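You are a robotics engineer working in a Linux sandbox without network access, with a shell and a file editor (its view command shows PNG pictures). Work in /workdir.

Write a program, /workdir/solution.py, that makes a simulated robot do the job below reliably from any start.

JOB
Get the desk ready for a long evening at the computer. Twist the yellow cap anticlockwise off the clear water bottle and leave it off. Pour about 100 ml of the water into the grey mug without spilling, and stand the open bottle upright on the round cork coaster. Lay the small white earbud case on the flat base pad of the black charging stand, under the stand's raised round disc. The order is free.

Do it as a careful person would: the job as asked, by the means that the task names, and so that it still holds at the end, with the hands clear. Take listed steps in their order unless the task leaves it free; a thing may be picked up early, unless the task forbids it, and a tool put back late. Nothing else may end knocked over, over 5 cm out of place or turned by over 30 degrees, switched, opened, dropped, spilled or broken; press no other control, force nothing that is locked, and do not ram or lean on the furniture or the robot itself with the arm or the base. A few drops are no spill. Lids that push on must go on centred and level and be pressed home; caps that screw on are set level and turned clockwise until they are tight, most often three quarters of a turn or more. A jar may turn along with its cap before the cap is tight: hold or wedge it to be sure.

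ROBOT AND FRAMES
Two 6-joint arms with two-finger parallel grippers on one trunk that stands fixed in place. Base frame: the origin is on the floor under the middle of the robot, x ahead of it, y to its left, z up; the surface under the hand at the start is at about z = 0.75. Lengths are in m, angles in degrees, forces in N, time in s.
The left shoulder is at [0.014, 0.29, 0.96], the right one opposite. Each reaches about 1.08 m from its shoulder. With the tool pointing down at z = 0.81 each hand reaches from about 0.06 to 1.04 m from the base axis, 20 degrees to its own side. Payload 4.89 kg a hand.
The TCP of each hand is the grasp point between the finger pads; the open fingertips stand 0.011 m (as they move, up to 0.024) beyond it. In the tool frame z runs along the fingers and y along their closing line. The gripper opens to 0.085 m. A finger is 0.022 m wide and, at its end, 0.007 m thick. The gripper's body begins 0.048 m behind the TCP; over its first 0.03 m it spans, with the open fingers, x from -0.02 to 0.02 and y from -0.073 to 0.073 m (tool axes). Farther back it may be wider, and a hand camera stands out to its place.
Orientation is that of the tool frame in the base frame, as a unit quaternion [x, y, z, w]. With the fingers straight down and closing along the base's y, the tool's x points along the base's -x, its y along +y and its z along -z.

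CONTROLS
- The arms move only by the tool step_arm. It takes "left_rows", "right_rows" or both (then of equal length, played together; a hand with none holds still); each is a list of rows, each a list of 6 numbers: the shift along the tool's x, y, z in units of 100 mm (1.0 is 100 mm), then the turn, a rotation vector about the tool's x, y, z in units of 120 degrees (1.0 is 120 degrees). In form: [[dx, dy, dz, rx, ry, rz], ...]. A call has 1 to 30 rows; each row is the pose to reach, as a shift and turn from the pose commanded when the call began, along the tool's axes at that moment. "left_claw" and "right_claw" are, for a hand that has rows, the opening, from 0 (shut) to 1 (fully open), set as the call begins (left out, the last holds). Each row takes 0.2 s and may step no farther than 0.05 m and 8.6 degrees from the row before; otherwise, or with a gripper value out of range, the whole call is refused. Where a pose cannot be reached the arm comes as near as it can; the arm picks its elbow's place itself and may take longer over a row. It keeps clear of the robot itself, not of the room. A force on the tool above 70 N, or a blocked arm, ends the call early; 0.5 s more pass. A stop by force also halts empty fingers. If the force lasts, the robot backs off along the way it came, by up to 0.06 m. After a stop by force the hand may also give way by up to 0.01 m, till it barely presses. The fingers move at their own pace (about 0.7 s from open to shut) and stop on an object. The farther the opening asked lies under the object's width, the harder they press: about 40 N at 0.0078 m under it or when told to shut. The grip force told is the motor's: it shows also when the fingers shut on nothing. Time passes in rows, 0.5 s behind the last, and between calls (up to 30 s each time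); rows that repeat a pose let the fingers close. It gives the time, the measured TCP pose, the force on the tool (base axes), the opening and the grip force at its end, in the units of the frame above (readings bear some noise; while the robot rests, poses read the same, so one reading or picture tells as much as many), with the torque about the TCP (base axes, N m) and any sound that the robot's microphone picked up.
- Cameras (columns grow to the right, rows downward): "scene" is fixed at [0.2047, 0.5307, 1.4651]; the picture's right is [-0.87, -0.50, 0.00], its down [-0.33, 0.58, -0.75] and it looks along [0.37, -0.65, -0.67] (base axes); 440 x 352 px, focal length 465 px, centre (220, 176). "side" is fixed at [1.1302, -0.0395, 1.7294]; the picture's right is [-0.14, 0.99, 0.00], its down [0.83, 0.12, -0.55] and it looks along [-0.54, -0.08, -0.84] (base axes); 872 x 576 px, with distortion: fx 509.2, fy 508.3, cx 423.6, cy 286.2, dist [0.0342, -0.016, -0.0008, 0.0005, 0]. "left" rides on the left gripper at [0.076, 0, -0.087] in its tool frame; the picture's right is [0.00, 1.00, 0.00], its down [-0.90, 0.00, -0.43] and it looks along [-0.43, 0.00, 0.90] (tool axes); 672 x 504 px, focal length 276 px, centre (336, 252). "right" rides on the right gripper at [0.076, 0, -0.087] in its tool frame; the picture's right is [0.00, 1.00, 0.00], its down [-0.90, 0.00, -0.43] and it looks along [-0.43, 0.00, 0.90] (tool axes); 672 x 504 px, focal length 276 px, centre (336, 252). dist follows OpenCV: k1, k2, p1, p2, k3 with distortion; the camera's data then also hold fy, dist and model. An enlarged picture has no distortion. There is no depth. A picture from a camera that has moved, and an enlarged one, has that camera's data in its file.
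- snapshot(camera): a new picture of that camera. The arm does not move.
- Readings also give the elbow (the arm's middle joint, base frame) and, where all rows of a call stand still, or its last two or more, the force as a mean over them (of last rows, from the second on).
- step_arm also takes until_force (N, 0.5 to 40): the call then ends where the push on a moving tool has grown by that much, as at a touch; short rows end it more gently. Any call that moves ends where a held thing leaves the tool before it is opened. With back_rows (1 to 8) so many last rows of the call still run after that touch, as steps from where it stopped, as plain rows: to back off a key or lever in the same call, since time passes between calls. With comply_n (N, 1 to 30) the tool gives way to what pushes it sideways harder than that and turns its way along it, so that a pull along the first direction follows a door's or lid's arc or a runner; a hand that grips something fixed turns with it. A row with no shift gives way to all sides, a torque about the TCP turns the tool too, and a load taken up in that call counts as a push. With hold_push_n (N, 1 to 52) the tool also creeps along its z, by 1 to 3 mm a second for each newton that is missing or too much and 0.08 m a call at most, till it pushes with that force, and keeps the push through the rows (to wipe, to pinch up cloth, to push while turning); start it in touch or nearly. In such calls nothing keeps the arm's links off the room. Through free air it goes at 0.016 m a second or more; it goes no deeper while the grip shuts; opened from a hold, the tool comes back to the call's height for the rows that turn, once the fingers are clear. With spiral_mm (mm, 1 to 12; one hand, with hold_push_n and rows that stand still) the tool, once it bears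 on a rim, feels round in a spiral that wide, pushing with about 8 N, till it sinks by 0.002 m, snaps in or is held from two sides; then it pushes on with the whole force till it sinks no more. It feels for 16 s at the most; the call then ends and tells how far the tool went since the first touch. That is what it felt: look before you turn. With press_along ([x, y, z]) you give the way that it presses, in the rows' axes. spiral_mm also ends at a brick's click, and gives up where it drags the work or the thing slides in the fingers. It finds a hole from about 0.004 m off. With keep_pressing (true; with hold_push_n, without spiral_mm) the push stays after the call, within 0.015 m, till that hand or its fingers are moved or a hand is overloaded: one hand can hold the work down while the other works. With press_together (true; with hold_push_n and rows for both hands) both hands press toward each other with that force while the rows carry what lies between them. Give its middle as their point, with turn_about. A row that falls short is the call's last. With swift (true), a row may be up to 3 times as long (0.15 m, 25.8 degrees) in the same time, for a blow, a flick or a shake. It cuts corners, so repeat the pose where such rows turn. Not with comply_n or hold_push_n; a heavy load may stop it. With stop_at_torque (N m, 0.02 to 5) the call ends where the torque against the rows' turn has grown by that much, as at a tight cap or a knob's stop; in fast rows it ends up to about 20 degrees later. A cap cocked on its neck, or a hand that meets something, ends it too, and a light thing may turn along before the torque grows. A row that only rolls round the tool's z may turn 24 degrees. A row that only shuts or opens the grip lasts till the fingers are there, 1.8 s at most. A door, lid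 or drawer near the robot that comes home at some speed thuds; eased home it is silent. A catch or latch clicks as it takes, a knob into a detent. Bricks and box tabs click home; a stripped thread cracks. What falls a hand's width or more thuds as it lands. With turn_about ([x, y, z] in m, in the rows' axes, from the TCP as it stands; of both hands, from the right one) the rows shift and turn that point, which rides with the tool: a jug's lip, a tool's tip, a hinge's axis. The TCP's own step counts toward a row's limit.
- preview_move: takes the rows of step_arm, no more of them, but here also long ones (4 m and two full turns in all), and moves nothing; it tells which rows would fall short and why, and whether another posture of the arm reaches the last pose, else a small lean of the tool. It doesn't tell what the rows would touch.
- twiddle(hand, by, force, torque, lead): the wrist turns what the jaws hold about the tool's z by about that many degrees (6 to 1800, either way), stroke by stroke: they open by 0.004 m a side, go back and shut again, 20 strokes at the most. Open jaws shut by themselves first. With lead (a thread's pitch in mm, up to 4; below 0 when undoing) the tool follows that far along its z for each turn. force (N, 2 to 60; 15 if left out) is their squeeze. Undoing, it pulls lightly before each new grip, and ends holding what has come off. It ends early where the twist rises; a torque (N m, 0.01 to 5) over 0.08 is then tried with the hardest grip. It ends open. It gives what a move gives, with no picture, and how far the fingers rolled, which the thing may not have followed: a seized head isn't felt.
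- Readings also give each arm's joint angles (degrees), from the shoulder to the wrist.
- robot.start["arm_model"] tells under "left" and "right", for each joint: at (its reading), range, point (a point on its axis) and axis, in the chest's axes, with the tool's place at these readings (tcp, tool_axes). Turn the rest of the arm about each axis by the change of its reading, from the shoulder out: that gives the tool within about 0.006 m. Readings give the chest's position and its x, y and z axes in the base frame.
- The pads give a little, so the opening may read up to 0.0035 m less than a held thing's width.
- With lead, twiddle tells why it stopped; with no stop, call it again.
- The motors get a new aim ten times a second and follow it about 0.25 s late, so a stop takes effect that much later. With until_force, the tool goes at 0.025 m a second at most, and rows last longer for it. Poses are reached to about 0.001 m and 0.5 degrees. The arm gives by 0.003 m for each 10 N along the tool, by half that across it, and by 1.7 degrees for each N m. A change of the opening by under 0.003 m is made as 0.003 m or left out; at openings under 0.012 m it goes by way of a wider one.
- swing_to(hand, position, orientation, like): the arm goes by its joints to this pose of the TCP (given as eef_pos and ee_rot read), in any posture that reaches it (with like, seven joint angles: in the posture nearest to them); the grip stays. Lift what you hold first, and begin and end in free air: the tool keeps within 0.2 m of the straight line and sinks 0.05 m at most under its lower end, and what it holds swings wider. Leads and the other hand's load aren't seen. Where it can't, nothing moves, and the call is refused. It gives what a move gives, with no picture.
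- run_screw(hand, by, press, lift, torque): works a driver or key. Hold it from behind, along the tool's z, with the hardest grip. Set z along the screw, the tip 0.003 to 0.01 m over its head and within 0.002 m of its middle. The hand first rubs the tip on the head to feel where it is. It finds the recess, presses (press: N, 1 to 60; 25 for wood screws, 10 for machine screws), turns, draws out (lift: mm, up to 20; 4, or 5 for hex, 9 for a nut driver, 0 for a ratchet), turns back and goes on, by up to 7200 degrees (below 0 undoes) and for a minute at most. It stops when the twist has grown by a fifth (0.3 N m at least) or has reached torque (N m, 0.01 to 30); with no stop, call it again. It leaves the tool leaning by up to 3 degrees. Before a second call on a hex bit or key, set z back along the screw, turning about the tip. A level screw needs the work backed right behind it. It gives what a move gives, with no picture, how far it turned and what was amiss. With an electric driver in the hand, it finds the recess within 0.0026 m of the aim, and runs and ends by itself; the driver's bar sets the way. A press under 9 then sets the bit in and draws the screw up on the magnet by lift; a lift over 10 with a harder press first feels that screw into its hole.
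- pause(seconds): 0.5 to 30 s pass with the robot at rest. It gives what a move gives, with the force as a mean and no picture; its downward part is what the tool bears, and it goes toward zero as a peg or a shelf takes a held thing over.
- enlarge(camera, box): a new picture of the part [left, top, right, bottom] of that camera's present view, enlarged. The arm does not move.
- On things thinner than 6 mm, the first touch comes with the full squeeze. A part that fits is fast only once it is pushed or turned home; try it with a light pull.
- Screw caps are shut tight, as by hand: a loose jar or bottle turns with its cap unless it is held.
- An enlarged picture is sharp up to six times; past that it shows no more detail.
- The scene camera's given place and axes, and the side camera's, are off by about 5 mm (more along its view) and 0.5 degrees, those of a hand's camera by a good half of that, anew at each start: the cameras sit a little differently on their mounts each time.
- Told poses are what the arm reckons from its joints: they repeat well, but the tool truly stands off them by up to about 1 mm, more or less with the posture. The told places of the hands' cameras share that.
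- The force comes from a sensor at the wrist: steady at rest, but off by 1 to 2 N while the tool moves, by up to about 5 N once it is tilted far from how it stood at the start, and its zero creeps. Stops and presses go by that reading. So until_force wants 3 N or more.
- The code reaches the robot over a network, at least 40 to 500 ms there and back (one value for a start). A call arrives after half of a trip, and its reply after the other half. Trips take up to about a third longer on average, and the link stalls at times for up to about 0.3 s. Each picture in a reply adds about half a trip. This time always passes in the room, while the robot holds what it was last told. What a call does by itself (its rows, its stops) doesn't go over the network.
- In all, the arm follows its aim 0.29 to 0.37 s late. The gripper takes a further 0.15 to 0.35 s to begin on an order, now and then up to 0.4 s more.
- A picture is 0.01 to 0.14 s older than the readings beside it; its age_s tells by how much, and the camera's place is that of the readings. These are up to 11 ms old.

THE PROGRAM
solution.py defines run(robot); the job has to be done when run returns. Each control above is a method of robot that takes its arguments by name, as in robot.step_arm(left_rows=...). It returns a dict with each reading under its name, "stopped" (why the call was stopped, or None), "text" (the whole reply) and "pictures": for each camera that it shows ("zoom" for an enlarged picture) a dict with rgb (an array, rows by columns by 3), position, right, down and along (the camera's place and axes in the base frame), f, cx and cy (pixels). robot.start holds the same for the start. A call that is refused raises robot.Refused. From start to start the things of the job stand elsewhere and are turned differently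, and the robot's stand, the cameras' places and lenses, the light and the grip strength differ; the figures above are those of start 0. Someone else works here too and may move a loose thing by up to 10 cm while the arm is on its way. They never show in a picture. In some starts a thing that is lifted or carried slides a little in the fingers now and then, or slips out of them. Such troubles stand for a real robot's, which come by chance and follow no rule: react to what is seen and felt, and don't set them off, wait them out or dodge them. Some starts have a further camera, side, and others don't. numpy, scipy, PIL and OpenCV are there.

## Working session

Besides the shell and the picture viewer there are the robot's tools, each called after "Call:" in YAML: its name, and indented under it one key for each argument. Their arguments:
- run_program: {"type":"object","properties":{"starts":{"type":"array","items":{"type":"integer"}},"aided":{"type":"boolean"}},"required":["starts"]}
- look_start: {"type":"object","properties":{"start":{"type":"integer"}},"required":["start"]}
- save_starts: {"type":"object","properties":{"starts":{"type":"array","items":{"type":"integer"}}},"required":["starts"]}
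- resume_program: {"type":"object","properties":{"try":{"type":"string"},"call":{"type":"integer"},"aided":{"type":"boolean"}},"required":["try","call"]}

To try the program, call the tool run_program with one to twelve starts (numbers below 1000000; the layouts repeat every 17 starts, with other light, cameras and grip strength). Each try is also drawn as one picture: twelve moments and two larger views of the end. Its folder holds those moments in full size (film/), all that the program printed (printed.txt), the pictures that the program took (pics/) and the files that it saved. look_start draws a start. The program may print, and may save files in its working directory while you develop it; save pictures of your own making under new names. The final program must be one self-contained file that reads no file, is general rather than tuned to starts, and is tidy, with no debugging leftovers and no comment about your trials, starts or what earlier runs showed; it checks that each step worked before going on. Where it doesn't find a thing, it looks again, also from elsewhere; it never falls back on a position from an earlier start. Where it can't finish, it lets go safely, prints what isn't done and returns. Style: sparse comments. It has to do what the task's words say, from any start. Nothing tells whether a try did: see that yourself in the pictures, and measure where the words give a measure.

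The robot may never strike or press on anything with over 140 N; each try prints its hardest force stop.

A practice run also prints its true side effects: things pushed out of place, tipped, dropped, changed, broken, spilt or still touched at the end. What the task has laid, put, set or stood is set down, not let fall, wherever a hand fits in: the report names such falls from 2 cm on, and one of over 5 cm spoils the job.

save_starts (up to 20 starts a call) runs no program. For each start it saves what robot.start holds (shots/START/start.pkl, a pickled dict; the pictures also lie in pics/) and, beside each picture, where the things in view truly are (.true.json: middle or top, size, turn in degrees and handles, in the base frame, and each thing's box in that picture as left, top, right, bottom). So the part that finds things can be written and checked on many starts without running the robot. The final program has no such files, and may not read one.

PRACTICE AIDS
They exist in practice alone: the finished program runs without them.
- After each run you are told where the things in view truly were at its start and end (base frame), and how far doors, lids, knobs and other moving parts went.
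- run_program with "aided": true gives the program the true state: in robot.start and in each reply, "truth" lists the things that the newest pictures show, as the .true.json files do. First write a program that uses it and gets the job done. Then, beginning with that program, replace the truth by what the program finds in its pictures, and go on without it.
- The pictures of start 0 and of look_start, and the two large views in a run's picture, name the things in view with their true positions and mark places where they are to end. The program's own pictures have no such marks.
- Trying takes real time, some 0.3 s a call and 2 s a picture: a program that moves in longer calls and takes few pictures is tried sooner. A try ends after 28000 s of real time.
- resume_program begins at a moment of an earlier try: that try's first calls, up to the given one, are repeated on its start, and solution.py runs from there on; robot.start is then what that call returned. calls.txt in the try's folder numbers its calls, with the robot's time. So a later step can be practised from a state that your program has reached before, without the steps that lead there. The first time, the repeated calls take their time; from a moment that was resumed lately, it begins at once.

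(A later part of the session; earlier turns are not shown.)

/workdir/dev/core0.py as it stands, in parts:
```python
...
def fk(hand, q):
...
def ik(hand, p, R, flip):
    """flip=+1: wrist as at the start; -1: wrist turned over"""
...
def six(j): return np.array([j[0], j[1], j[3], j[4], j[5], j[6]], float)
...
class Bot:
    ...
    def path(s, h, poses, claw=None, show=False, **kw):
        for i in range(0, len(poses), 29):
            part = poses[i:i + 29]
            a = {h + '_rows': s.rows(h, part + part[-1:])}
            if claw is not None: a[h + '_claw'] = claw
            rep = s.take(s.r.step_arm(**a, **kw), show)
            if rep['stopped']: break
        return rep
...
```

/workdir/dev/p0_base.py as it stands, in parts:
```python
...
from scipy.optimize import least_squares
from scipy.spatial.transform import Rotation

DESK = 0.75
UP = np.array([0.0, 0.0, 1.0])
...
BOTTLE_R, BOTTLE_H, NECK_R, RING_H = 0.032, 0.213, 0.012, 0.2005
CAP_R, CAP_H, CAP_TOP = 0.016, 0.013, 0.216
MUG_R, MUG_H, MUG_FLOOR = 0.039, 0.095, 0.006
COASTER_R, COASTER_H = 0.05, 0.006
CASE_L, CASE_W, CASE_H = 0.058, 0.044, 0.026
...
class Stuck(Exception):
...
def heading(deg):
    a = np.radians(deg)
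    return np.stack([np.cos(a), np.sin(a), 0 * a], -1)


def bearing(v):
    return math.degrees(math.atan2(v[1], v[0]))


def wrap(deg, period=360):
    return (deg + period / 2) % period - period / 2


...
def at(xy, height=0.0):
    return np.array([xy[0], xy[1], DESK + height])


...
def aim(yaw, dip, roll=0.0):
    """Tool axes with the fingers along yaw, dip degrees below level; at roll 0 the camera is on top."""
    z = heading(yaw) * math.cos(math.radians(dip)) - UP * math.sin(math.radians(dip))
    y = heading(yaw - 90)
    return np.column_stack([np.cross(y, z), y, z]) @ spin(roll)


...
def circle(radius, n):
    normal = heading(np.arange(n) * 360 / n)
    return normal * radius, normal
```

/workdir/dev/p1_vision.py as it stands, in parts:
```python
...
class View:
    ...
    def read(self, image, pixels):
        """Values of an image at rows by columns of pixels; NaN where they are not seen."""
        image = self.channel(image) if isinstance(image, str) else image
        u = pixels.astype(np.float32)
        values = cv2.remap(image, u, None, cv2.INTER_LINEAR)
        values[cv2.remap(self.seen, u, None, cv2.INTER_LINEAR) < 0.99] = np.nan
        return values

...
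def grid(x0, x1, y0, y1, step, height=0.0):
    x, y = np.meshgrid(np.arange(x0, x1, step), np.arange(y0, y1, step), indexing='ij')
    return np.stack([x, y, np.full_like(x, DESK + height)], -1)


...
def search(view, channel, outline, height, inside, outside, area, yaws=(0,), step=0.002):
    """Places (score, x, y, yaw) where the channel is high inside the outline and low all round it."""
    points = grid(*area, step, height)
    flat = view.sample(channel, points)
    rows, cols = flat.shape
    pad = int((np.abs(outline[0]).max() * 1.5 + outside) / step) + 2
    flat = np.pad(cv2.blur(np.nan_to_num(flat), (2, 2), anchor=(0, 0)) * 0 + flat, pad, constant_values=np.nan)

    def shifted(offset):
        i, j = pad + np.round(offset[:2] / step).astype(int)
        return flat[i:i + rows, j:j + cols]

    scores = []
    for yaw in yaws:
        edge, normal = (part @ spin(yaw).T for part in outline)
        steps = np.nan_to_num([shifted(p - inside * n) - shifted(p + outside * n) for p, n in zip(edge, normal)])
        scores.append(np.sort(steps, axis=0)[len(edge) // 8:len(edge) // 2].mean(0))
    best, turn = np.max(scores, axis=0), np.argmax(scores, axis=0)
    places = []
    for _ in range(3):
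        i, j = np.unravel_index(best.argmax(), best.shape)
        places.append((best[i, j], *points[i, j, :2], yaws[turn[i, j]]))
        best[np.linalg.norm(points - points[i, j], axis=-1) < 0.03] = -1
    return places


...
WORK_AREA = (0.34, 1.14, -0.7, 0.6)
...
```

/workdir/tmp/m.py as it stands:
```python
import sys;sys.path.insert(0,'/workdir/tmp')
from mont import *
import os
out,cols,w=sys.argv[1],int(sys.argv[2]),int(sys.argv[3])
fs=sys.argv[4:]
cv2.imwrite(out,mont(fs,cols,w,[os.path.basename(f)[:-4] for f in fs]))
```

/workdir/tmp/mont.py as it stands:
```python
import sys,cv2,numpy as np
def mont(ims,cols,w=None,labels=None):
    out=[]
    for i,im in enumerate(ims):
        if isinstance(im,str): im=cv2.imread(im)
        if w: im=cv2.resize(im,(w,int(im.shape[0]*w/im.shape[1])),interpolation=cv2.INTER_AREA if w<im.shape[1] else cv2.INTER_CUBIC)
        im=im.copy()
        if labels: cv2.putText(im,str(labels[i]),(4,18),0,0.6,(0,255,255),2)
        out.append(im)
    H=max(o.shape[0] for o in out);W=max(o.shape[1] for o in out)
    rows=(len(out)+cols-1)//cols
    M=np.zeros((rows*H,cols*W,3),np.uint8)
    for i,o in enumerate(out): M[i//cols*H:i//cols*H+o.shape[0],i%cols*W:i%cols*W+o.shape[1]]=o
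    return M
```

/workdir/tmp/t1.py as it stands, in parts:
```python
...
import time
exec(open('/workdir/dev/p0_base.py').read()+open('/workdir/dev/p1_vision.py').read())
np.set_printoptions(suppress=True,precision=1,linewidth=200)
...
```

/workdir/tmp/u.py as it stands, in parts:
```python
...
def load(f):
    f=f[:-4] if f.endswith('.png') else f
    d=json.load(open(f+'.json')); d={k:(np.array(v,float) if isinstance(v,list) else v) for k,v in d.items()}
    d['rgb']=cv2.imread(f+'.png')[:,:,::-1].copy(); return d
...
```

View /workdir/tmp/a.png

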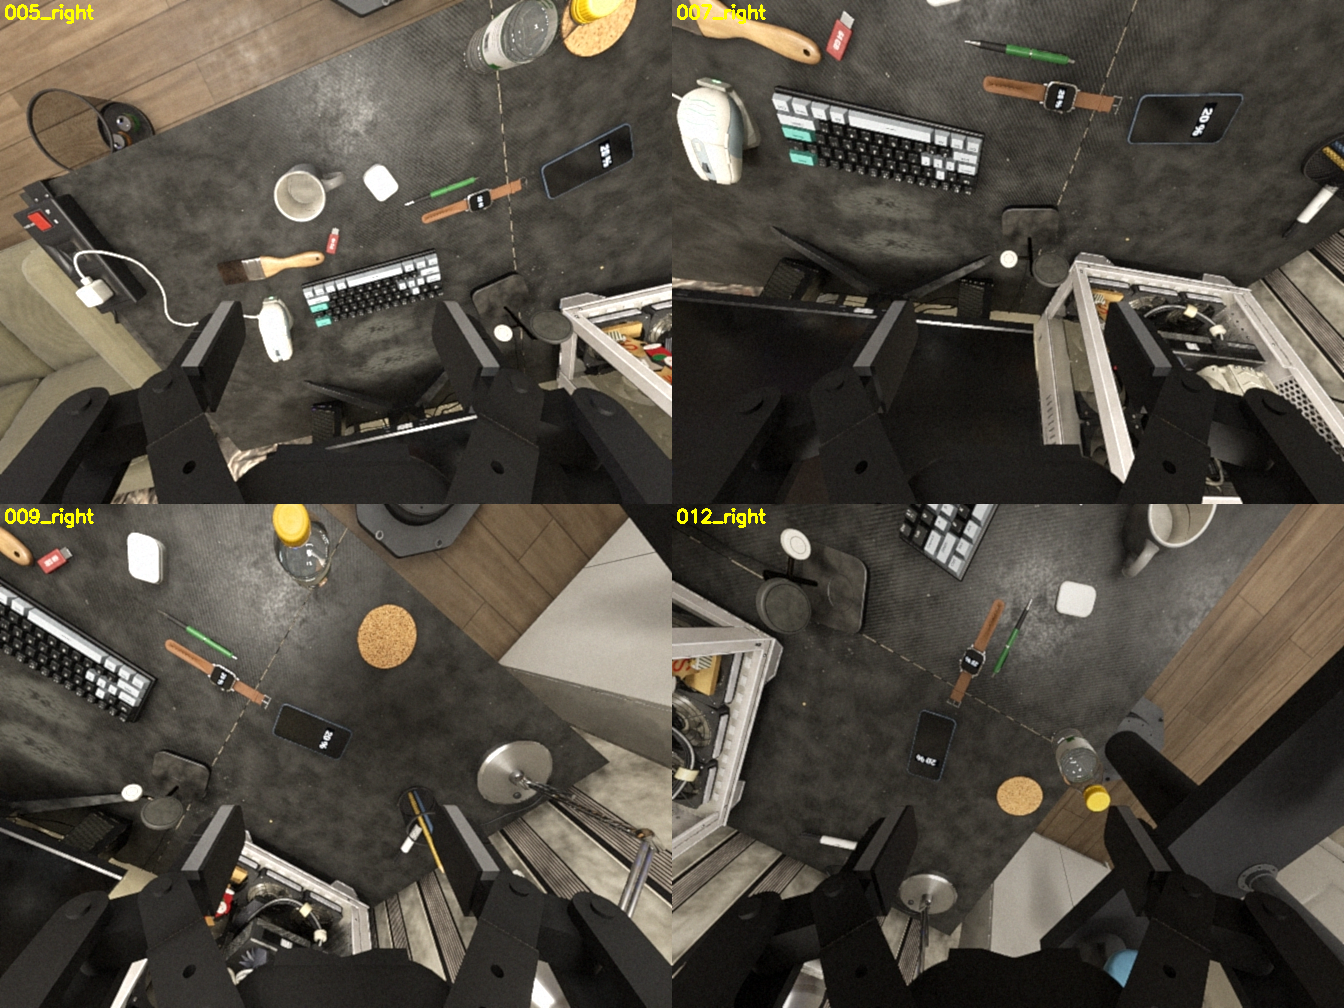

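```bash
cd /workdir; python3 - <<'E'
import json,glob,numpy as np,math
for n in range(17):
    T={}
    for s in (n,n+17):
      for f in glob.glob(f'shots/{s}/pics/*.true.json'):
        d=json.load(open(f)); d=d['things'] if isinstance(d,dict) else d
        for t in d: T[t['name']+('_top' if 'top' in t else '')]=t
    m=T['mug']; a=math.radians(m['yaw']); M=np.array(m['centre'][:2])-0.019*np.array([math.cos(a),math.sin(a)])
    print(n,'B',T['water bottle']['centre'][:2],'M',M.round(3),m['yaw'],'Co',T['coaster_top']['top'][:2],'Ca',T['earbud case']['centre'][:2],T['earbud case']['yaw'],'pad',T['charging stand base pad_top']['top'][:2],T['charging stand base pad_top']['yaw'])
E
ls runs/004_start1/pics | grep zoom.png | tr '\n' ' '
python3 tmp/m.py tmp/a.png 4 400 $(ls runs/004_start1/pics/*zoom.png | tail -8)
python3 tmp/m.py tmp/b.png 3 560 shots/{1,3,5,9,12,16}/pics/000_right.png
```

```text
0 B [0.492, -0.046] M [ 0.587 -0.383] 90.0 Co [0.504, 0.116] Ca [0.627, -0.252] -160.0 pad [0.947, -0.074] -79.0
1 B [0.634, -0.092] M [ 0.601 -0.308] 54.0 Co [0.611, 0.133] Ca [0.608, -0.451] 18.0 pad [0.997, -0.074] -79.0
2 B [0.52, 0.12] M [ 0.622 -0.195] -53.0 Co [0.549, 0.378] Ca [0.597, -0.05] -33.0 pad [0.997, 0.026] -79.0
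3 B [0.47, 0.054] M [ 0.555 -0.114] -38.0 Co [0.494, 0.166] Ca [0.795, -0.076] 112.0 pad [0.947, -0.024] -79.0
4 B [0.573, -0.065] M [ 0.508 -0.374] -71.0 Co [0.543, 0.189] Ca [0.683, -0.288] -176.0 pad [0.947, -0.074] -79.0
5 B [0.617, -0.069] M [ 0.469 -0.092] 91.0 Co [0.521, 0.285] Ca [0.802, -0.079] 150.0 pad [0.947, -0.074] -79.0
6 B [0.589, 0.065] M [ 0.523 -0.357] -83.0 Co [0.587, 0.314] Ca [0.625, -0.135] 46.0 pad [0.997, -0.024] -79.0
7 B [0.487, 0.171] M [0.517 0.016] 116.0 Co [0.593, 0.262] Ca [0.525, -0.1] -11.0 pad [0.947, -0.024] -79.0
8 B [0.522, -0.025] M [ 0.566 -0.195] -173.0 Co [0.554, 0.263] Ca [0.67, -0.385] 3.0 pad [0.997, -0.024] -79.0
9 B [0.584, -0.065] M [ 0.552 -0.164] -177.0 Co [0.508, 0.133] Ca [0.535, -0.285] 151.0 pad [0.947, -0.074] -79.0
10 B [0.62, 0.202] M [ 0.571 -0.456] -10.0 Co [0.536, 0.055] Ca [0.582, -0.249] -97.0 pad [0.997, -0.074] -79.0
11 B [0.535, -0.03] M [ 0.478 -0.332] 85.0 Co [0.493, 0.411] Ca [0.717, -0.188] -53.0 pad [0.947, 0.026] -79.0
12 B [0.576, 0.076] M [ 0.664 -0.238] -3.0 Co [0.573, 0.302] Ca [0.645, -0.034] -177.0 pad [0.997, -0.024] -79.0
13 B [0.626, -0.119] M [ 0.588 -0.372] 32.0 Co [0.581, 0.339] Ca [0.568, -0.253] 151.0 pad [0.997, -0.024] -79.0
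14 B [0.61, 0.027] M [ 0.456 -0.282] 98.0 Co [0.485, 0.192] Ca [0.614, -0.415] 166.0 pad [0.947, -0.074] -79.0
15 B [0.576, -0.026] M [ 0.523 -0.171] 92.0 Co [0.642, 0.304] Ca [0.65, -0.443] -90.0 pad [0.997, -0.074] -79.0
16 B [0.618, -0.068] M [ 0.576 -0.298] 87.0 Co [0.543, 0.131] Ca [0.85, -0.123] 40.0 pad [0.997, -0.074] -79.0
050_zoom.png 056_zoom.png 058_zoom.png 061_zoom.png 063_zoom.png 066_zoom.png 068_zoom.png 071_zoom.png 073_zoom.png 076_zoom.png 078_zoom.png 080_zoom.png 083_zoom.png 085_zoom.png 087_zoom.png 090_zoom.png 092_zoom.png 094_zoom.png 097_zoom.png 102_zoom.png 
```

View /workdir/tmp/a.png

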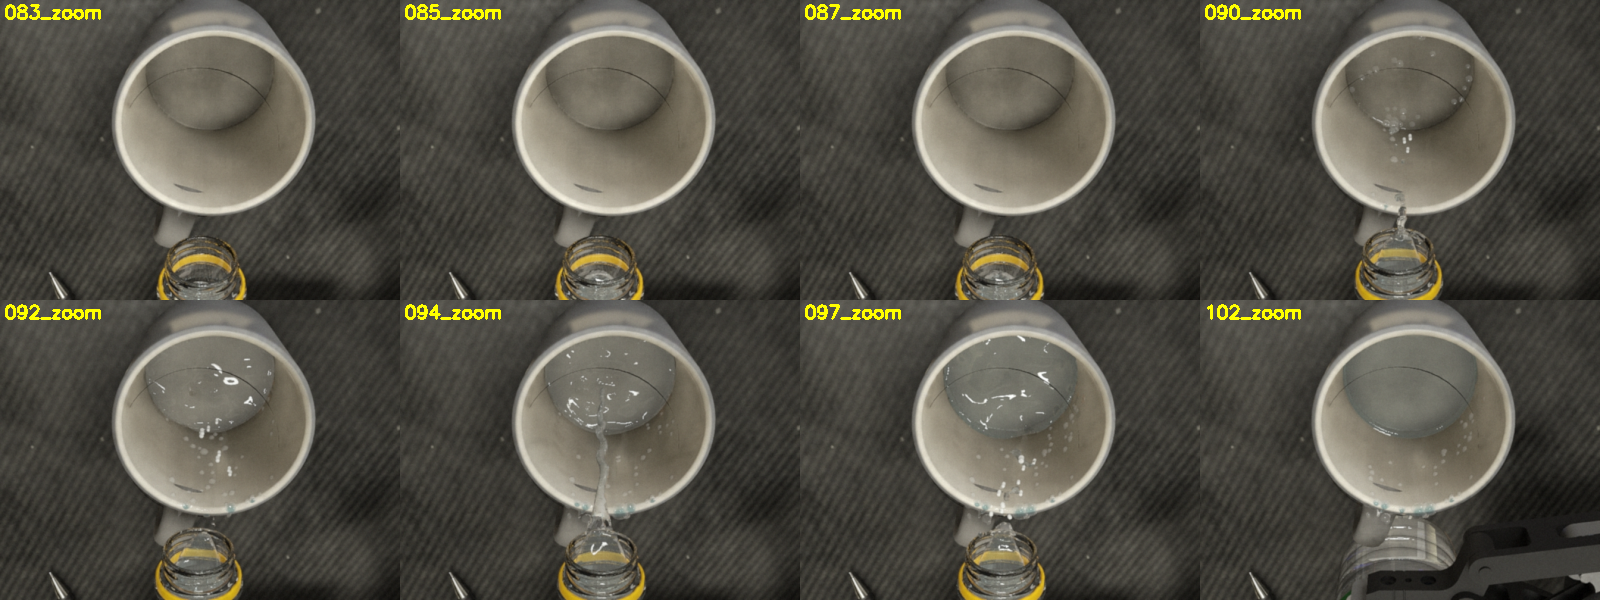

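View /workdir/tmp/b.png

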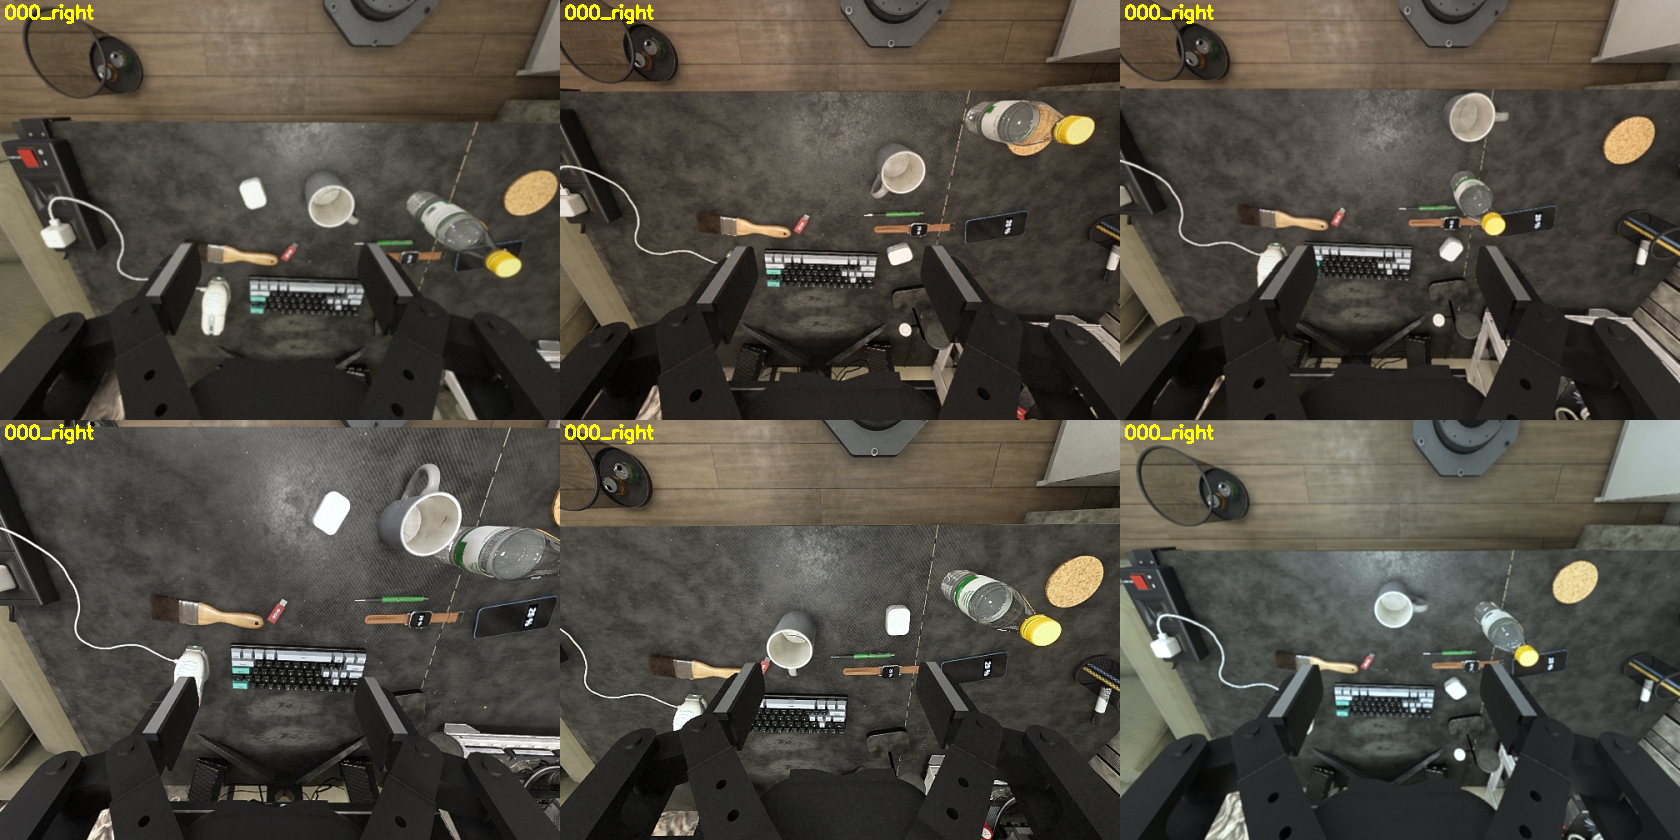

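```bash
cd /workdir; python3 - <<'E'
import pickle,sys,numpy as np
sys.path.insert(0,'dev')
from core0 import *
np.set_printoptions(precision=3,suppress=True,linewidth=200)
for n in range(17):
    s=pickle.load(open(f'shots/{n}/start.pkl','rb'))
    e=[np.linalg.norm(fk(h,six(s[h+'_joint angles']))[0]-s[h+'_eef_pos']).round(4) for h in('left','right')]
    print(n,s['left_eef_pos'],s['left_ee_rot'],s['right_eef_pos'],s['right_ee_rot'],s['chest position'],*e)
print(s.keys())
E
grep -i -A3 'twiddle\|until' runs/002_start1/printed.txt | head -30; cat dev/e2.py | head -40
```

```text
0 [0.4538, 0.1408, 1.1944] [-0.001, 1.0, 0.0, 0.0] [0.4705, -0.3051, 1.2034] [0.0, 1.0, 0.0, 0.0] [-0.0, 0.0001, 0.9601] 0.0006 0.0006
1 [0.5487, 0.1139, 1.1134] [0.0, 1.0, 0.0, 0.0] [0.5089, -0.3967, 1.1195] [0.0, 1.0, -0.001, 0.001] [0.0, 0.0001, 0.9601] 0.0003 0.0002
2 [0.5018, 0.2507, 1.1811] [0.001, 1.0, 0.002, 0.001] [0.4655, -0.0916, 1.1601] [0.0, 1.0, 0.0, 0.001] [0.0, 0.0002, 0.9602] 0.0008 0.0003
3 [0.5299, 0.1831, 1.1649] [0.0, 1.0, 0.0, 0.001] [0.5106, -0.2314, 1.1651] [0.0, 1.0, 0.0, 0.0] [-0.0001, -0.0, 0.9601] 0.0008 0.0004
4 [0.4621, 0.1053, 1.1634] [0.001, 1.0, 0.0, -0.001] [0.4944, -0.331, 1.1974] [0.0, 1.0, 0.0, 0.0] [0.0, 0.0, 0.9599] 0.0003 0.0005
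5 [0.5224, 0.2027, 1.1312] [0.001, 1.0, 0.0, 0.0] [0.5166, -0.2181, 1.1886] [0.001, 1.0, 0.001, 0.0] [-0.0001, 0.0001, 0.9601] 0.0004 0.0008
6 [0.5264, 0.1922, 1.1318] [0.0, 1.0, 0.0, 0.0] [0.4976, -0.2573, 1.1471] [-0.001, 1.0, 0.0, 0.0] [0.0001, 0.0001, 0.96] 0.0006 0.0005
7 [0.5344, 0.2797, 1.1324] [0.0, 1.0, 0.0, 0.0] [0.463, -0.1017, 1.1571] [-0.001, 1.0, 0.0, 0.0] [0.0001, 0.0, 0.96] 0.0003 0.0006
8 [0.5348, 0.1689, 1.1051] [0.0, 1.0, 0.0, 0.0] [0.5142, -0.2231, 1.1918] [0.0, 1.0, 0.0, 0.0] [0.0003, 0.0001, 0.96] 0.0009 0.001
9 [0.602, 0.1421, 1.0995] [0.0, 1.0, 0.0, 0.0] [0.6266, -0.3693, 1.1009] [0.0, 1.0, -0.002, 0.0] [-0.0, -0.0001, 0.9601] 0.0005 0.0007
10 [0.5295, 0.1834, 1.1242] [0.0, 1.0, 0.0, 0.0] [0.5276, -0.1899, 1.2012] [0.0, 1.0, 0.0, 0.001] [-0.0, 0.0001, 0.96] 0.0003 0.0003
11 [0.5368, 0.1596, 1.177] [0.0, 1.0, 0.0, 0.0] [0.5156, -0.2197, 1.1617] [0.0, 1.0, 0.0, 0.0] [0.0001, -0.0, 0.9599] 0.0007 0.0006
12 [0.5081, 0.2379, 1.1759] [0.0, 1.0, 0.0, 0.0] [0.5401, -0.1525, 1.0974] [-0.002, 1.0, 0.0, 0.0] [-0.0001, 0.0001, 0.9599] 0.0007 0.0006
13 [0.6081, 0.2074, 1.0984] [0.0, 1.0, 0.0, 0.0] [0.484, -0.2827, 1.1361] [0.0, 1.0, 0.001, 0.001] [0.0001, -0.0, 0.96] 0.0006 0.0005
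14 [0.5298, 0.1829, 1.1119] [0.0, 1.0, 0.0, 0.001] [0.4691, -0.3067, 1.1975] [0.0, 1.0, 0.0, 0.0] [-0.0001, -0.0001, 0.9602] 0.0003 0.0007
15 [0.4645, 0.0961, 1.1984] [0.0, 1.0, 0.0, 0.0] [0.5826, -0.3026, 1.1123] [0.0, 1.0, 0.0, 0.0] [0.0, 0.0, 0.9601] 0.0004 0.0007
16 [0.6486, 0.2578, 1.097] [0.0, 1.0, 0.0, 0.0] [0.4833, -0.2842, 1.2037] [0.0, 1.0, 0.0, 0.0] [0.0002, -0.0, 0.9601] 0.0003 0.0003
dict_keys(['stopped', 'text', 'time_s', 'left_eef_pos', 'left_ee_rot', 'left_contact_force', 'left_moment', 'left_width', 'left_grip_force', 'left_joint angles', 'left_elbow', 'right_eef_pos', 'right_ee_rot', 'right_contact_force', 'right_moment', 'right_width', 'right_grip_force', 'right_joint angles', 'right_elbow', 'chest position', 'chest axes', 'pictures', 'arm_model'])
def brief(b, h):
    s = b.state
    print(' ', s['time_s'], h, s[h + '_eef_pos'], 'F', s[h + '_contact_force'], s.get(h + '_mean force'), 'M', s[h + '_moment'], 'w', s[h + '_width'], 'g', s[h + '_grip_force'], s[h + '_joint angles'])
def run(robot):
    b = Bot(robot)
    B = np.array(truth(robot.start, 'water bottle')['centre']); B[2] = 0.75
    m = truth(robot.start, 'mug')
    M = np.array(m['handles'][0]) - 0.0535 * heading(m['yaw']); M[2] = 0.845
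    M = np.array(m['centre']); M[2] = 0.845
    yaw = -30; R = aim(yaw, 0); G = B + [0, 0, 0.085]
    pre = G - 0.10 * R[:, 2]
    b.swing('left', pre + [0, 0, 0.25], R, -1, show=True)
    zoom_at(b, 'side', pre + [0, 0, 0.25] - 0.08 * R[:, 2], 0.13)
    zoom_at(b, 'scene', pre + [0, 0, 0.25] - 0.08 * R[:, 2], 0.13)
    b.move('left', pre); brief(b, 'left')
    b.snap('left')
    b.move('left', G, step=0.02); brief(b, 'left')
    b.snap('left')
    b.claw('left', 0.058 / 0.085, show=True)
    b.snap('left')
    Rr = aim(0, 90, 180)
    b.move('right', B + [0, 0, 0.33], Rr); b.snap('right')
    zoom_at(b, 'side', B + [0, 0, 0.40], 0.13)
    b.move('right', B + [0, 0, 0.227], Rr, claw=0.6, step=0.02); brief(b, 'right')
    b.snap('right')
    zoom_at(b, 'side', B + [0, 0, 0.22], 0.08)
    rep = b.take(robot.twiddle(hand='right', by=-900, force=30, torque=2, lead=-3), True)
    print([t for t in rep['truth'] if t['name'] in ('lid', 'water bottle')])
    zoom_at(b, 'side', B + [0, 0, 0.22], 0.08)
    p, _ = b.pose('right')
    b.move('right', p + [0, 0, 0.04], step=0.01, show=True)
    zoom_at(b, 'side', B + [0, 0, 0.22], 0.08)
    b.snap('right'); b.snap('left')
```

```bash
cd /workdir; cat > dev/p2_motion.py <<'E'


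# ---------------------------------------------------------------- keeping clear

class Desk:
    """Where things stand. Bodies are tested against them as rows of spheres (x, y, z, radius)."""
    SIZES = {'bottle': (BOTTLE_R + 0.002, CAP_TOP), 'cap': (CAP_R + 0.002, CAP_H), 'mug': (MUG_R + 0.001, MUG_H),
             'coaster': (COASTER_R, COASTER_H), 'case': (0.034, CASE_H), 'stand': (0.07, 0.165)}

    def __init__(self):
        self.places = {}
        self.handle = None
        self.layers = []
        self.bare = None

    def posts(self, skip):
        posts = [(*p[:2], *self.SIZES[name]) for name, p in self.places.items() if name not in skip]
        if 'mug' in self.places and 'mug' not in skip:
            mug = at(self.places['mug'])
            if self.handle is None:
                posts.append((*mug[:2], 0.078, 0.084))
            else:
                posts += [(*(mug + r * heading(self.handle))[:2], 0.013, h) for r, h in ((0.05, 0.085), (0.066, 0.08))]
        return posts

    def room(self, spheres, skip=()):
        x, y, height, radius = (spheres - [0, 0, DESK, 0]).reshape(-1, 4).T
        gaps = [np.hypot(np.maximum(x - 0.16, 0), np.maximum(height - 0.05, 0))]
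        if 'top' not in skip:
            gaps.append(height)
        if 'stand' in self.places and 'stand' not in skip:
            gaps.append(self.places['stand'][0] - x)
        for px, py, r, h in self.posts(skip):
            gaps.append(np.hypot(np.maximum(np.hypot(x - px, y - py) - r, 0), np.maximum(height - h, 0)))
        if 'clutter' not in skip:
            for h, distance in self.layers:
                gaps.append(np.hypot(on_map(distance, x, y), np.maximum(height - h, 0)))
        return (np.min(gaps, axis=0) - radius).reshape(spheres.shape[:-1])

    def free_spots(self, near, keep_off=()):
        """Places on the bare desk top, roomy and near ones first."""
        spots = grid(*WORK_AREA, 0.02).reshape(-1, 3)
        room = self.room(np.c_[spots, np.zeros(len(spots))], ('top',))
        room = np.minimum(room, on_map(self.bare, *spots.T[:2]))
        for name, distance in keep_off:
            if name in self.places:
                room = np.minimum(room, np.linalg.norm(spots - at(self.places[name]), axis=1) - distance)
        score = np.minimum(room, 0.07) - 0.12 * np.linalg.norm(spots - at(near), axis=1)
        return [spots[k] for k in np.argsort(-score) if room[k] > 0.035]


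def gripper_spheres(width):
    tip = np.interp(width, [0.03, 0.058, 0.085], [0.0235, 0.02, 0.014])
    y = width / 2
    span = min(y + 0.04, 0.075)
    finger = [(x, y + 0.0035, tip - z, 0.004) for x in (-0.007, 0.007) for z in (0.004, 0.012, 0.02, 0.03)]
    finger += [(0, y + 0.012, -0.022, 0.014), (0, span - 0.019, -0.042, 0.019), (0, span - 0.021, -0.065, 0.022),
               (0, 0.02, -0.07, 0.022), (0, 0.03, -0.095, 0.03)]
    body = [(0.083, 0, -0.095, 0.018), (0.055, 0, -0.1, 0.018), (-0.04, 0, -0.098, 0.024),
            (0, 0, -0.12, 0.04), (0, 0, -0.16, 0.04), (0, 0, -0.2, 0.042)]
    return np.vstack([finger, np.array(finger) * [1, -1, 1, 1], body])


def bottle_spheres(grip_height):
    """The bottle in the left tool's frame."""
    sizes = [(h, 0.032) for h in (0.032, 0.055, 0.08, 0.105, 0.125)] + [(0.155, 0.025), (0.18, 0.018), (0.2, 0.017)]
    foot = [(0.008 - grip_height, y, z, 0.008) for y, z, _ in circle(0.025, 8)[0]]
    return np.array([(h - grip_height, 0, 0, r) for h, r in sizes] + foot)


# ---------------------------------------------------------------- arms
# A pose is (x, y, z, yaw, dip, roll), the angles as aim() takes them.

UPPER, FORE, OFFSET, WRIST, HAND = 0.425, 0.392, 0.134, 0.1, 0.242
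SHOULDER = np.array([0.06, -0.42, 0.96])
LIMITS = np.array([[-150, 150], [-80, 105], [14, 155], [-60, 265], [-150, 150], [-176, 176]])
OPEN = 0.085
NO_LOAD = np.zeros((0, 4))


def reach(position, axes, flip):
    """Joint angles and link spheres of the right arm at a tool pose; None where it is out of reach."""
    z = axes[:, 2]
    centre = position - HAND * z - SHOULDER
    radius = math.hypot(*centre[:2])
    if radius <= OFFSET:
        return None
    pan = bearing(centre) - math.degrees(math.asin(OFFSET / radius))
    out, side = heading(pan), heading(pan + 90)
    bend = flip * math.acos(np.clip(z @ side, -1, 1))
    pitch = math.atan2(-flip * z @ out, -flip * z[2])
    link = out * math.cos(pitch) - UP * math.sin(pitch)
    far, high = (centre - WRIST * link) @ out, (centre - WRIST * link)[2]
    cosine = (far ** 2 + high ** 2 - UPPER ** 2 - FORE ** 2) / (2 * UPPER * FORE)
    if abs(cosine) > 1:
        return None
    elbow = math.acos(cosine)
    lift = math.atan2(far, high) - math.atan2(FORE * math.sin(elbow), UPPER + FORE * cosine)
    roll = math.atan2(axes[:, 1] @ link, -axes[:, 0] @ link)
    joints = np.r_[pan, np.degrees([lift, elbow, lift + elbow - pitch, bend, roll])]
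    joints[3] = wrap(joints[3] - 104) + 104
    if (joints < LIMITS[:, 0]).any() or (joints > LIMITS[:, 1]).any():
        return None
    knee, wrist = UPPER * (out * math.sin(lift) + UP * math.cos(lift)), out * far + UP * high
    points = np.vstack([np.linspace(0, knee, 5) + 0.138 * side, np.linspace(knee, wrist, 8),
                        wrist + np.outer([0.07, 0.14], side), centre - np.outer([0.125, 0.05, 0], link),
                        centre - 0.02 * z])
    return joints, np.c_[points + SHOULDER, [0.065] * 6 + [0.05] * 7 + [0.045] * 6]


def line(corners, step=0.025, turn=7.0):
    """Poses along straight lines through the corners, without the first."""
    poses = []
    for a, b in zip(corners, corners[1:]):
        count = math.ceil(max(np.linalg.norm((b - a)[:3]) / step, np.abs((b - a)[3:]).sum() / turn) - 1e-6)
        poses += [a + (b - a) * (k + 1) / count for k in range(count)]
    return poses or [corners[-1]]


def shifted(pose, shift):
    return pose + np.r_[shift, 0, 0, 0]


class Arm:
    def __init__(self, robot, desk, side):
        self.robot, self.desk, self.side = robot, desk, side
        self.mirror = np.array([1, -1 if side == 'left' else 1, 1])
        self.flip, self.load, self.other = 1, NO_LOAD, None
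        self.note(robot.start)
        yaw = wrap(bearing(self.axes[:, 1]) - 90)
        self.pose = np.r_[self.position, (yaw - 180, 90, 0) if side == 'left' else (yaw, 90, 180)]

    def note(self, reply):
        self.position = np.array(reply[self.side + '_eef_pos'])
        self.axes = Rotation.from_quat(reply[self.side + '_ee_rot']).as_matrix()
        self.width = reply[self.side + '_width']
        self.force = np.array(reply[self.side + '_contact_force'])
        self.angles = reply[self.side + '_joint angles']
        return reply

    def radial(self, point):
        return bearing(np.asarray(point)[:2] - (SHOULDER * self.mirror)[:2])

    def solve(self, pose, flip=None):
        return reach(pose[:3] * self.mirror, aim(*pose[3:]) * np.outer(self.mirror, self.mirror), flip or self.flip)

    def bodies(self, poses, width=None, load=None):
        """The arm's spheres at each pose; None if one is out of reach."""
        hand = np.vstack([gripper_spheres(width or self.width), self.load if load is None else load])
        bodies = []
        for pose in poses:
            solved = self.solve(pose)
            if solved is None:
                return None
            bodies.append(np.vstack([np.c_[hand[:, :3] @ aim(*pose[3:]).T + pose[:3], hand[:, 3]],
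                                     solved[1] * np.r_[self.mirror, 1]]))
        return np.array(bodies)

    def room(self, poses, skip=(), width=None, load=None, avoid=()):
        """Clearance at each pose from the things, the other arm and the spheres to avoid."""
        bodies = self.bodies(poses, width, load)
        if bodies is None:
            return np.full(len(poses), -1.0)
        room = self.desk.room(bodies, skip)
        for spheres in (*avoid, None if 'arm' in skip else self.other.bodies([self.other.pose])):
            if spheres is not None:
                room = np.minimum(room, between(bodies, spheres) - 0.01)
        return room.min(1)

    def route(self, goal, skip=(), margin=0.02):
        """The lowest and straightest clear way to the goal, as corners; None if there is none."""
        start = self.pose
        aside = heading(bearing(goal - start) + 90)
        ways = [(0, [start, goal])]
        for lift in (0, 0.02, 0.04, 0.07, 0.1, 0.14, 0.19, 0.25, 0.32, 0.4):
            a, b = (np.r_[p[:2], max(start[2], goal[2]) + lift, p[3:]] for p in (start, goal))
            for swerve in (0, 0.08, -0.08, 0.16, -0.16):
                ways.append((2 * lift + abs(swerve), [start, a, shifted((a + b) / 2, swerve * aside), b, goal]))
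        for _, corners in sorted(ways, key=lambda way: way[0]):
            poses = np.array([start] + line(corners))
            room = self.room(poses, skip)
            need = [room[k] + 0.15 * np.linalg.norm((poses - poses[k])[:, :3], axis=1) for k in (0, -1)]
            if room.min() > -0.5 and room[-1] > 0 and (room > np.minimum(np.minimum(*need), margin) - 0.001).all():
                return corners
        return None

    def travel(self, goal, skip=(), margin=0.02, step=0.035):
        corners = self.route(goal, skip, margin)
        if corners is None:
            raise Stuck(f'no clear way for the {self.side} hand')
        self.follow(line(corners, step))

    def move(self, goal, step=0.02):
        self.follow(line([self.pose, goal], step))

    def follow(self, poses, **options):
        """Goes through the poses. With until_force, tells whether something was touched."""
        for k in range(0, len(poses), 29):
            part = poses[k:k + 29]
            rows = [np.r_[self.axes.T @ (p[:3] - self.position) * 10,
                          Rotation.from_matrix(self.axes.T @ aim(*p[3:])).as_rotvec(degrees=True) / 120].tolist()
                    for p in part + part[-1:]]
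            reply = self.note(self.robot.step_arm(**{self.side + '_rows': rows}, **options))
            misses = [np.linalg.norm(p[:3] - self.position) + 0.05 * np.linalg.norm(aim(*p[3:]) - self.axes)
                      for p in [self.pose] + part]
            if reply['stopped'] or misses[-1] > 0.01:
                self.pose = np.r_[self.position, ([self.pose] + part)[int(np.argmin(misses))][3:]]
                log('stopped', self.side, reply['stopped'], self.pose, part[-1], self.force, self.width)  # dbg
                if options and 'force' in (reply['stopped'] or ''):
                    return True
                raise Stuck(f"the {self.side} hand stopped: {reply['stopped'] or 'it fell short'}")
            self.pose = part[-1]
        return False

    def feel(self, goal, force=4.0, step=0.002):
        """Moves gently to the goal; true if a touch, felt twice at the same place, ends the move."""
        last = None
        for _ in range(6):
            if not self.follow(line([self.pose, goal], step), until_force=force):
                return False
            if last is not None and np.linalg.norm(self.position - last) < 0.0015:
                break
            last = self.position
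        return True

    def grip(self, width):
        self.note(self.robot.step_arm(**{self.side + '_rows': [[0.0] * 6], self.side + '_claw': min(width / OPEN, 1.0)}))
        return self.width

    def rest(self, seconds):
        self.note(self.robot.pause(seconds=seconds))

    def swing(self, goal, flip):
        joints = self.solve(goal, flip)[0].tolist()
        self.note(self.robot.swing_to(hand=self.side, position=goal[:3].tolist(), like=joints[:2] + [0.0] + joints[2:],
                                      orientation=Rotation.from_matrix(aim(*goal[3:])).as_quat().tolist()))
        self.pose, self.flip = goal, 1 if self.angles[5] > 0 else -1


def between(these, those):
    """For each of these spheres, the gap to the nearest of those."""
    a, b = these.reshape(-1, 4), those.reshape(-1, 4)
    return ((cdist(a[:, :3], b[:, :3]) - b[:, 3]).min(1) - a[:, 3]).reshape(these.shape[:-1])
E
sed -i 's/^from scipy.spatial.transform import Rotation/from scipy.spatial.distance import cdist\nfrom scipy.spatial.transform import Rotation/' dev/p0_base.py
python3 - <<'E'
import re
s=open('/workdir/dev/p1_vision.py').read()
s=s.replace("np.pad(cv2.blur(np.nan_to_num(flat), (2, 2), anchor=(0, 0)) * 0 + flat, pad,","np.pad(flat, pad,")
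s=s.replace("def shifted(offset):","def moved(offset):").replace("shifted(p - inside * n) - shifted(p + outside * n)","moved(p - inside * n) - moved(p + outside * n)")
open('/workdir/dev/p1_vision.py','w').write(s)
E
cat > dev/dbg.py <<'E'


np.set_printoptions(precision=4, suppress=True, linewidth=200)
LOG = open('log.txt', 'a')
def log(*a):
    print(*[round(x, 4) if isinstance(x, float) else x for x in a], file=LOG, flush=True)
E
cat > dev/e6.py <<'E'

import json
def run(robot):
    desk = Desk()
    left, right = Arm(robot, desk, 'left'), Arm(robot, desk, 'right')
    left.other, right.other = right, left
    T = {}
    def note(rep):
        for t in rep['truth']: T[t['name'] + ('_top' if 'top' in t else '')] = t
    note(robot.start)
    left.move(np.r_[left.pose[:2], 1.25, left.pose[3:]], 0.04)
    left.travel(np.array([0.33, 0.42, 1.25, -180, 90, 0]))
    for p in ((0.52, -0.42, 1.2, -15), (0.52, -0.14, 1.2, 0), (0.56, 0.13, 1.17, 25), (0.68, -0.12, 1.18, 120), (0.72, -0.22, 1.15, 10)):
        right.travel(np.r_[p, 90, 180])
        note(robot.snapshot(camera='right'))
    json.dump(T, open('truth.json', 'w'))
    right.travel(np.array([0.45, -0.42, 1.2, 0, 90, 180]))
    left.travel(np.array([0.36, 0.06, 1.3, -110, 0, 0]))
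    log(left.angles, left.solve(left.pose)[0])
    goal = np.array([0.526, 0.06, 1.3, -70, 0, 0])
    left.swing(goal, -1)
    log(left.angles, left.solve(left.pose)[0])
    left.travel(np.array([0.5, 0.1, 1.05, -30, 0, 0]))
    log(left.angles, left.solve(left.pose)[0])
E
cat > dev/build.py <<'E'
import sys,re
parts=sys.argv[2:] or ['p3_job']
final=sys.argv[1]=='final'
names=['p0_base']+([] if final else ['dbg'])+['p1_vision','p2_motion']+parts
s=''.join(open(f'/workdir/dev/{n}.py').read() for n in names)
if final: s=''.join(l for l in s.splitlines(True) if not l.rstrip().endswith('# dbg'))
open('/workdir/solution.py','w').write(s)
compile(s,'solution.py','exec'); print(len(s.splitlines()),'lines')
E
python3 dev/build.py dev e6; cd tmp; python3 - <<'E'
import sys; sys.path.insert(0,'/workdir/dev')
import core0
exec(open('/workdir/solution.py').read())
rng=np.random.default_rng(0); worst=0;n=0
for i in range(3000):
    pose=np.r_[rng.uniform([.3,-.5,.8],[.9,.2,1.3]),rng.uniform(-90,90),rng.uniform(0,90),rng.uniform(-180,180)]
    fl=rng.choice([1,-1]); r=reach(pose[:3],aim(*pose[3:]),fl)
    if r is None: continue
    q=core0.ik('right',pose[:3],aim(*pose[3:]),fl); worst=max(worst,np.abs(wrap(q-r[0])).max()); n+=1
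print(n,worst)
E
```

```text
657 lines
1799 1.1368683772161603e-13
```

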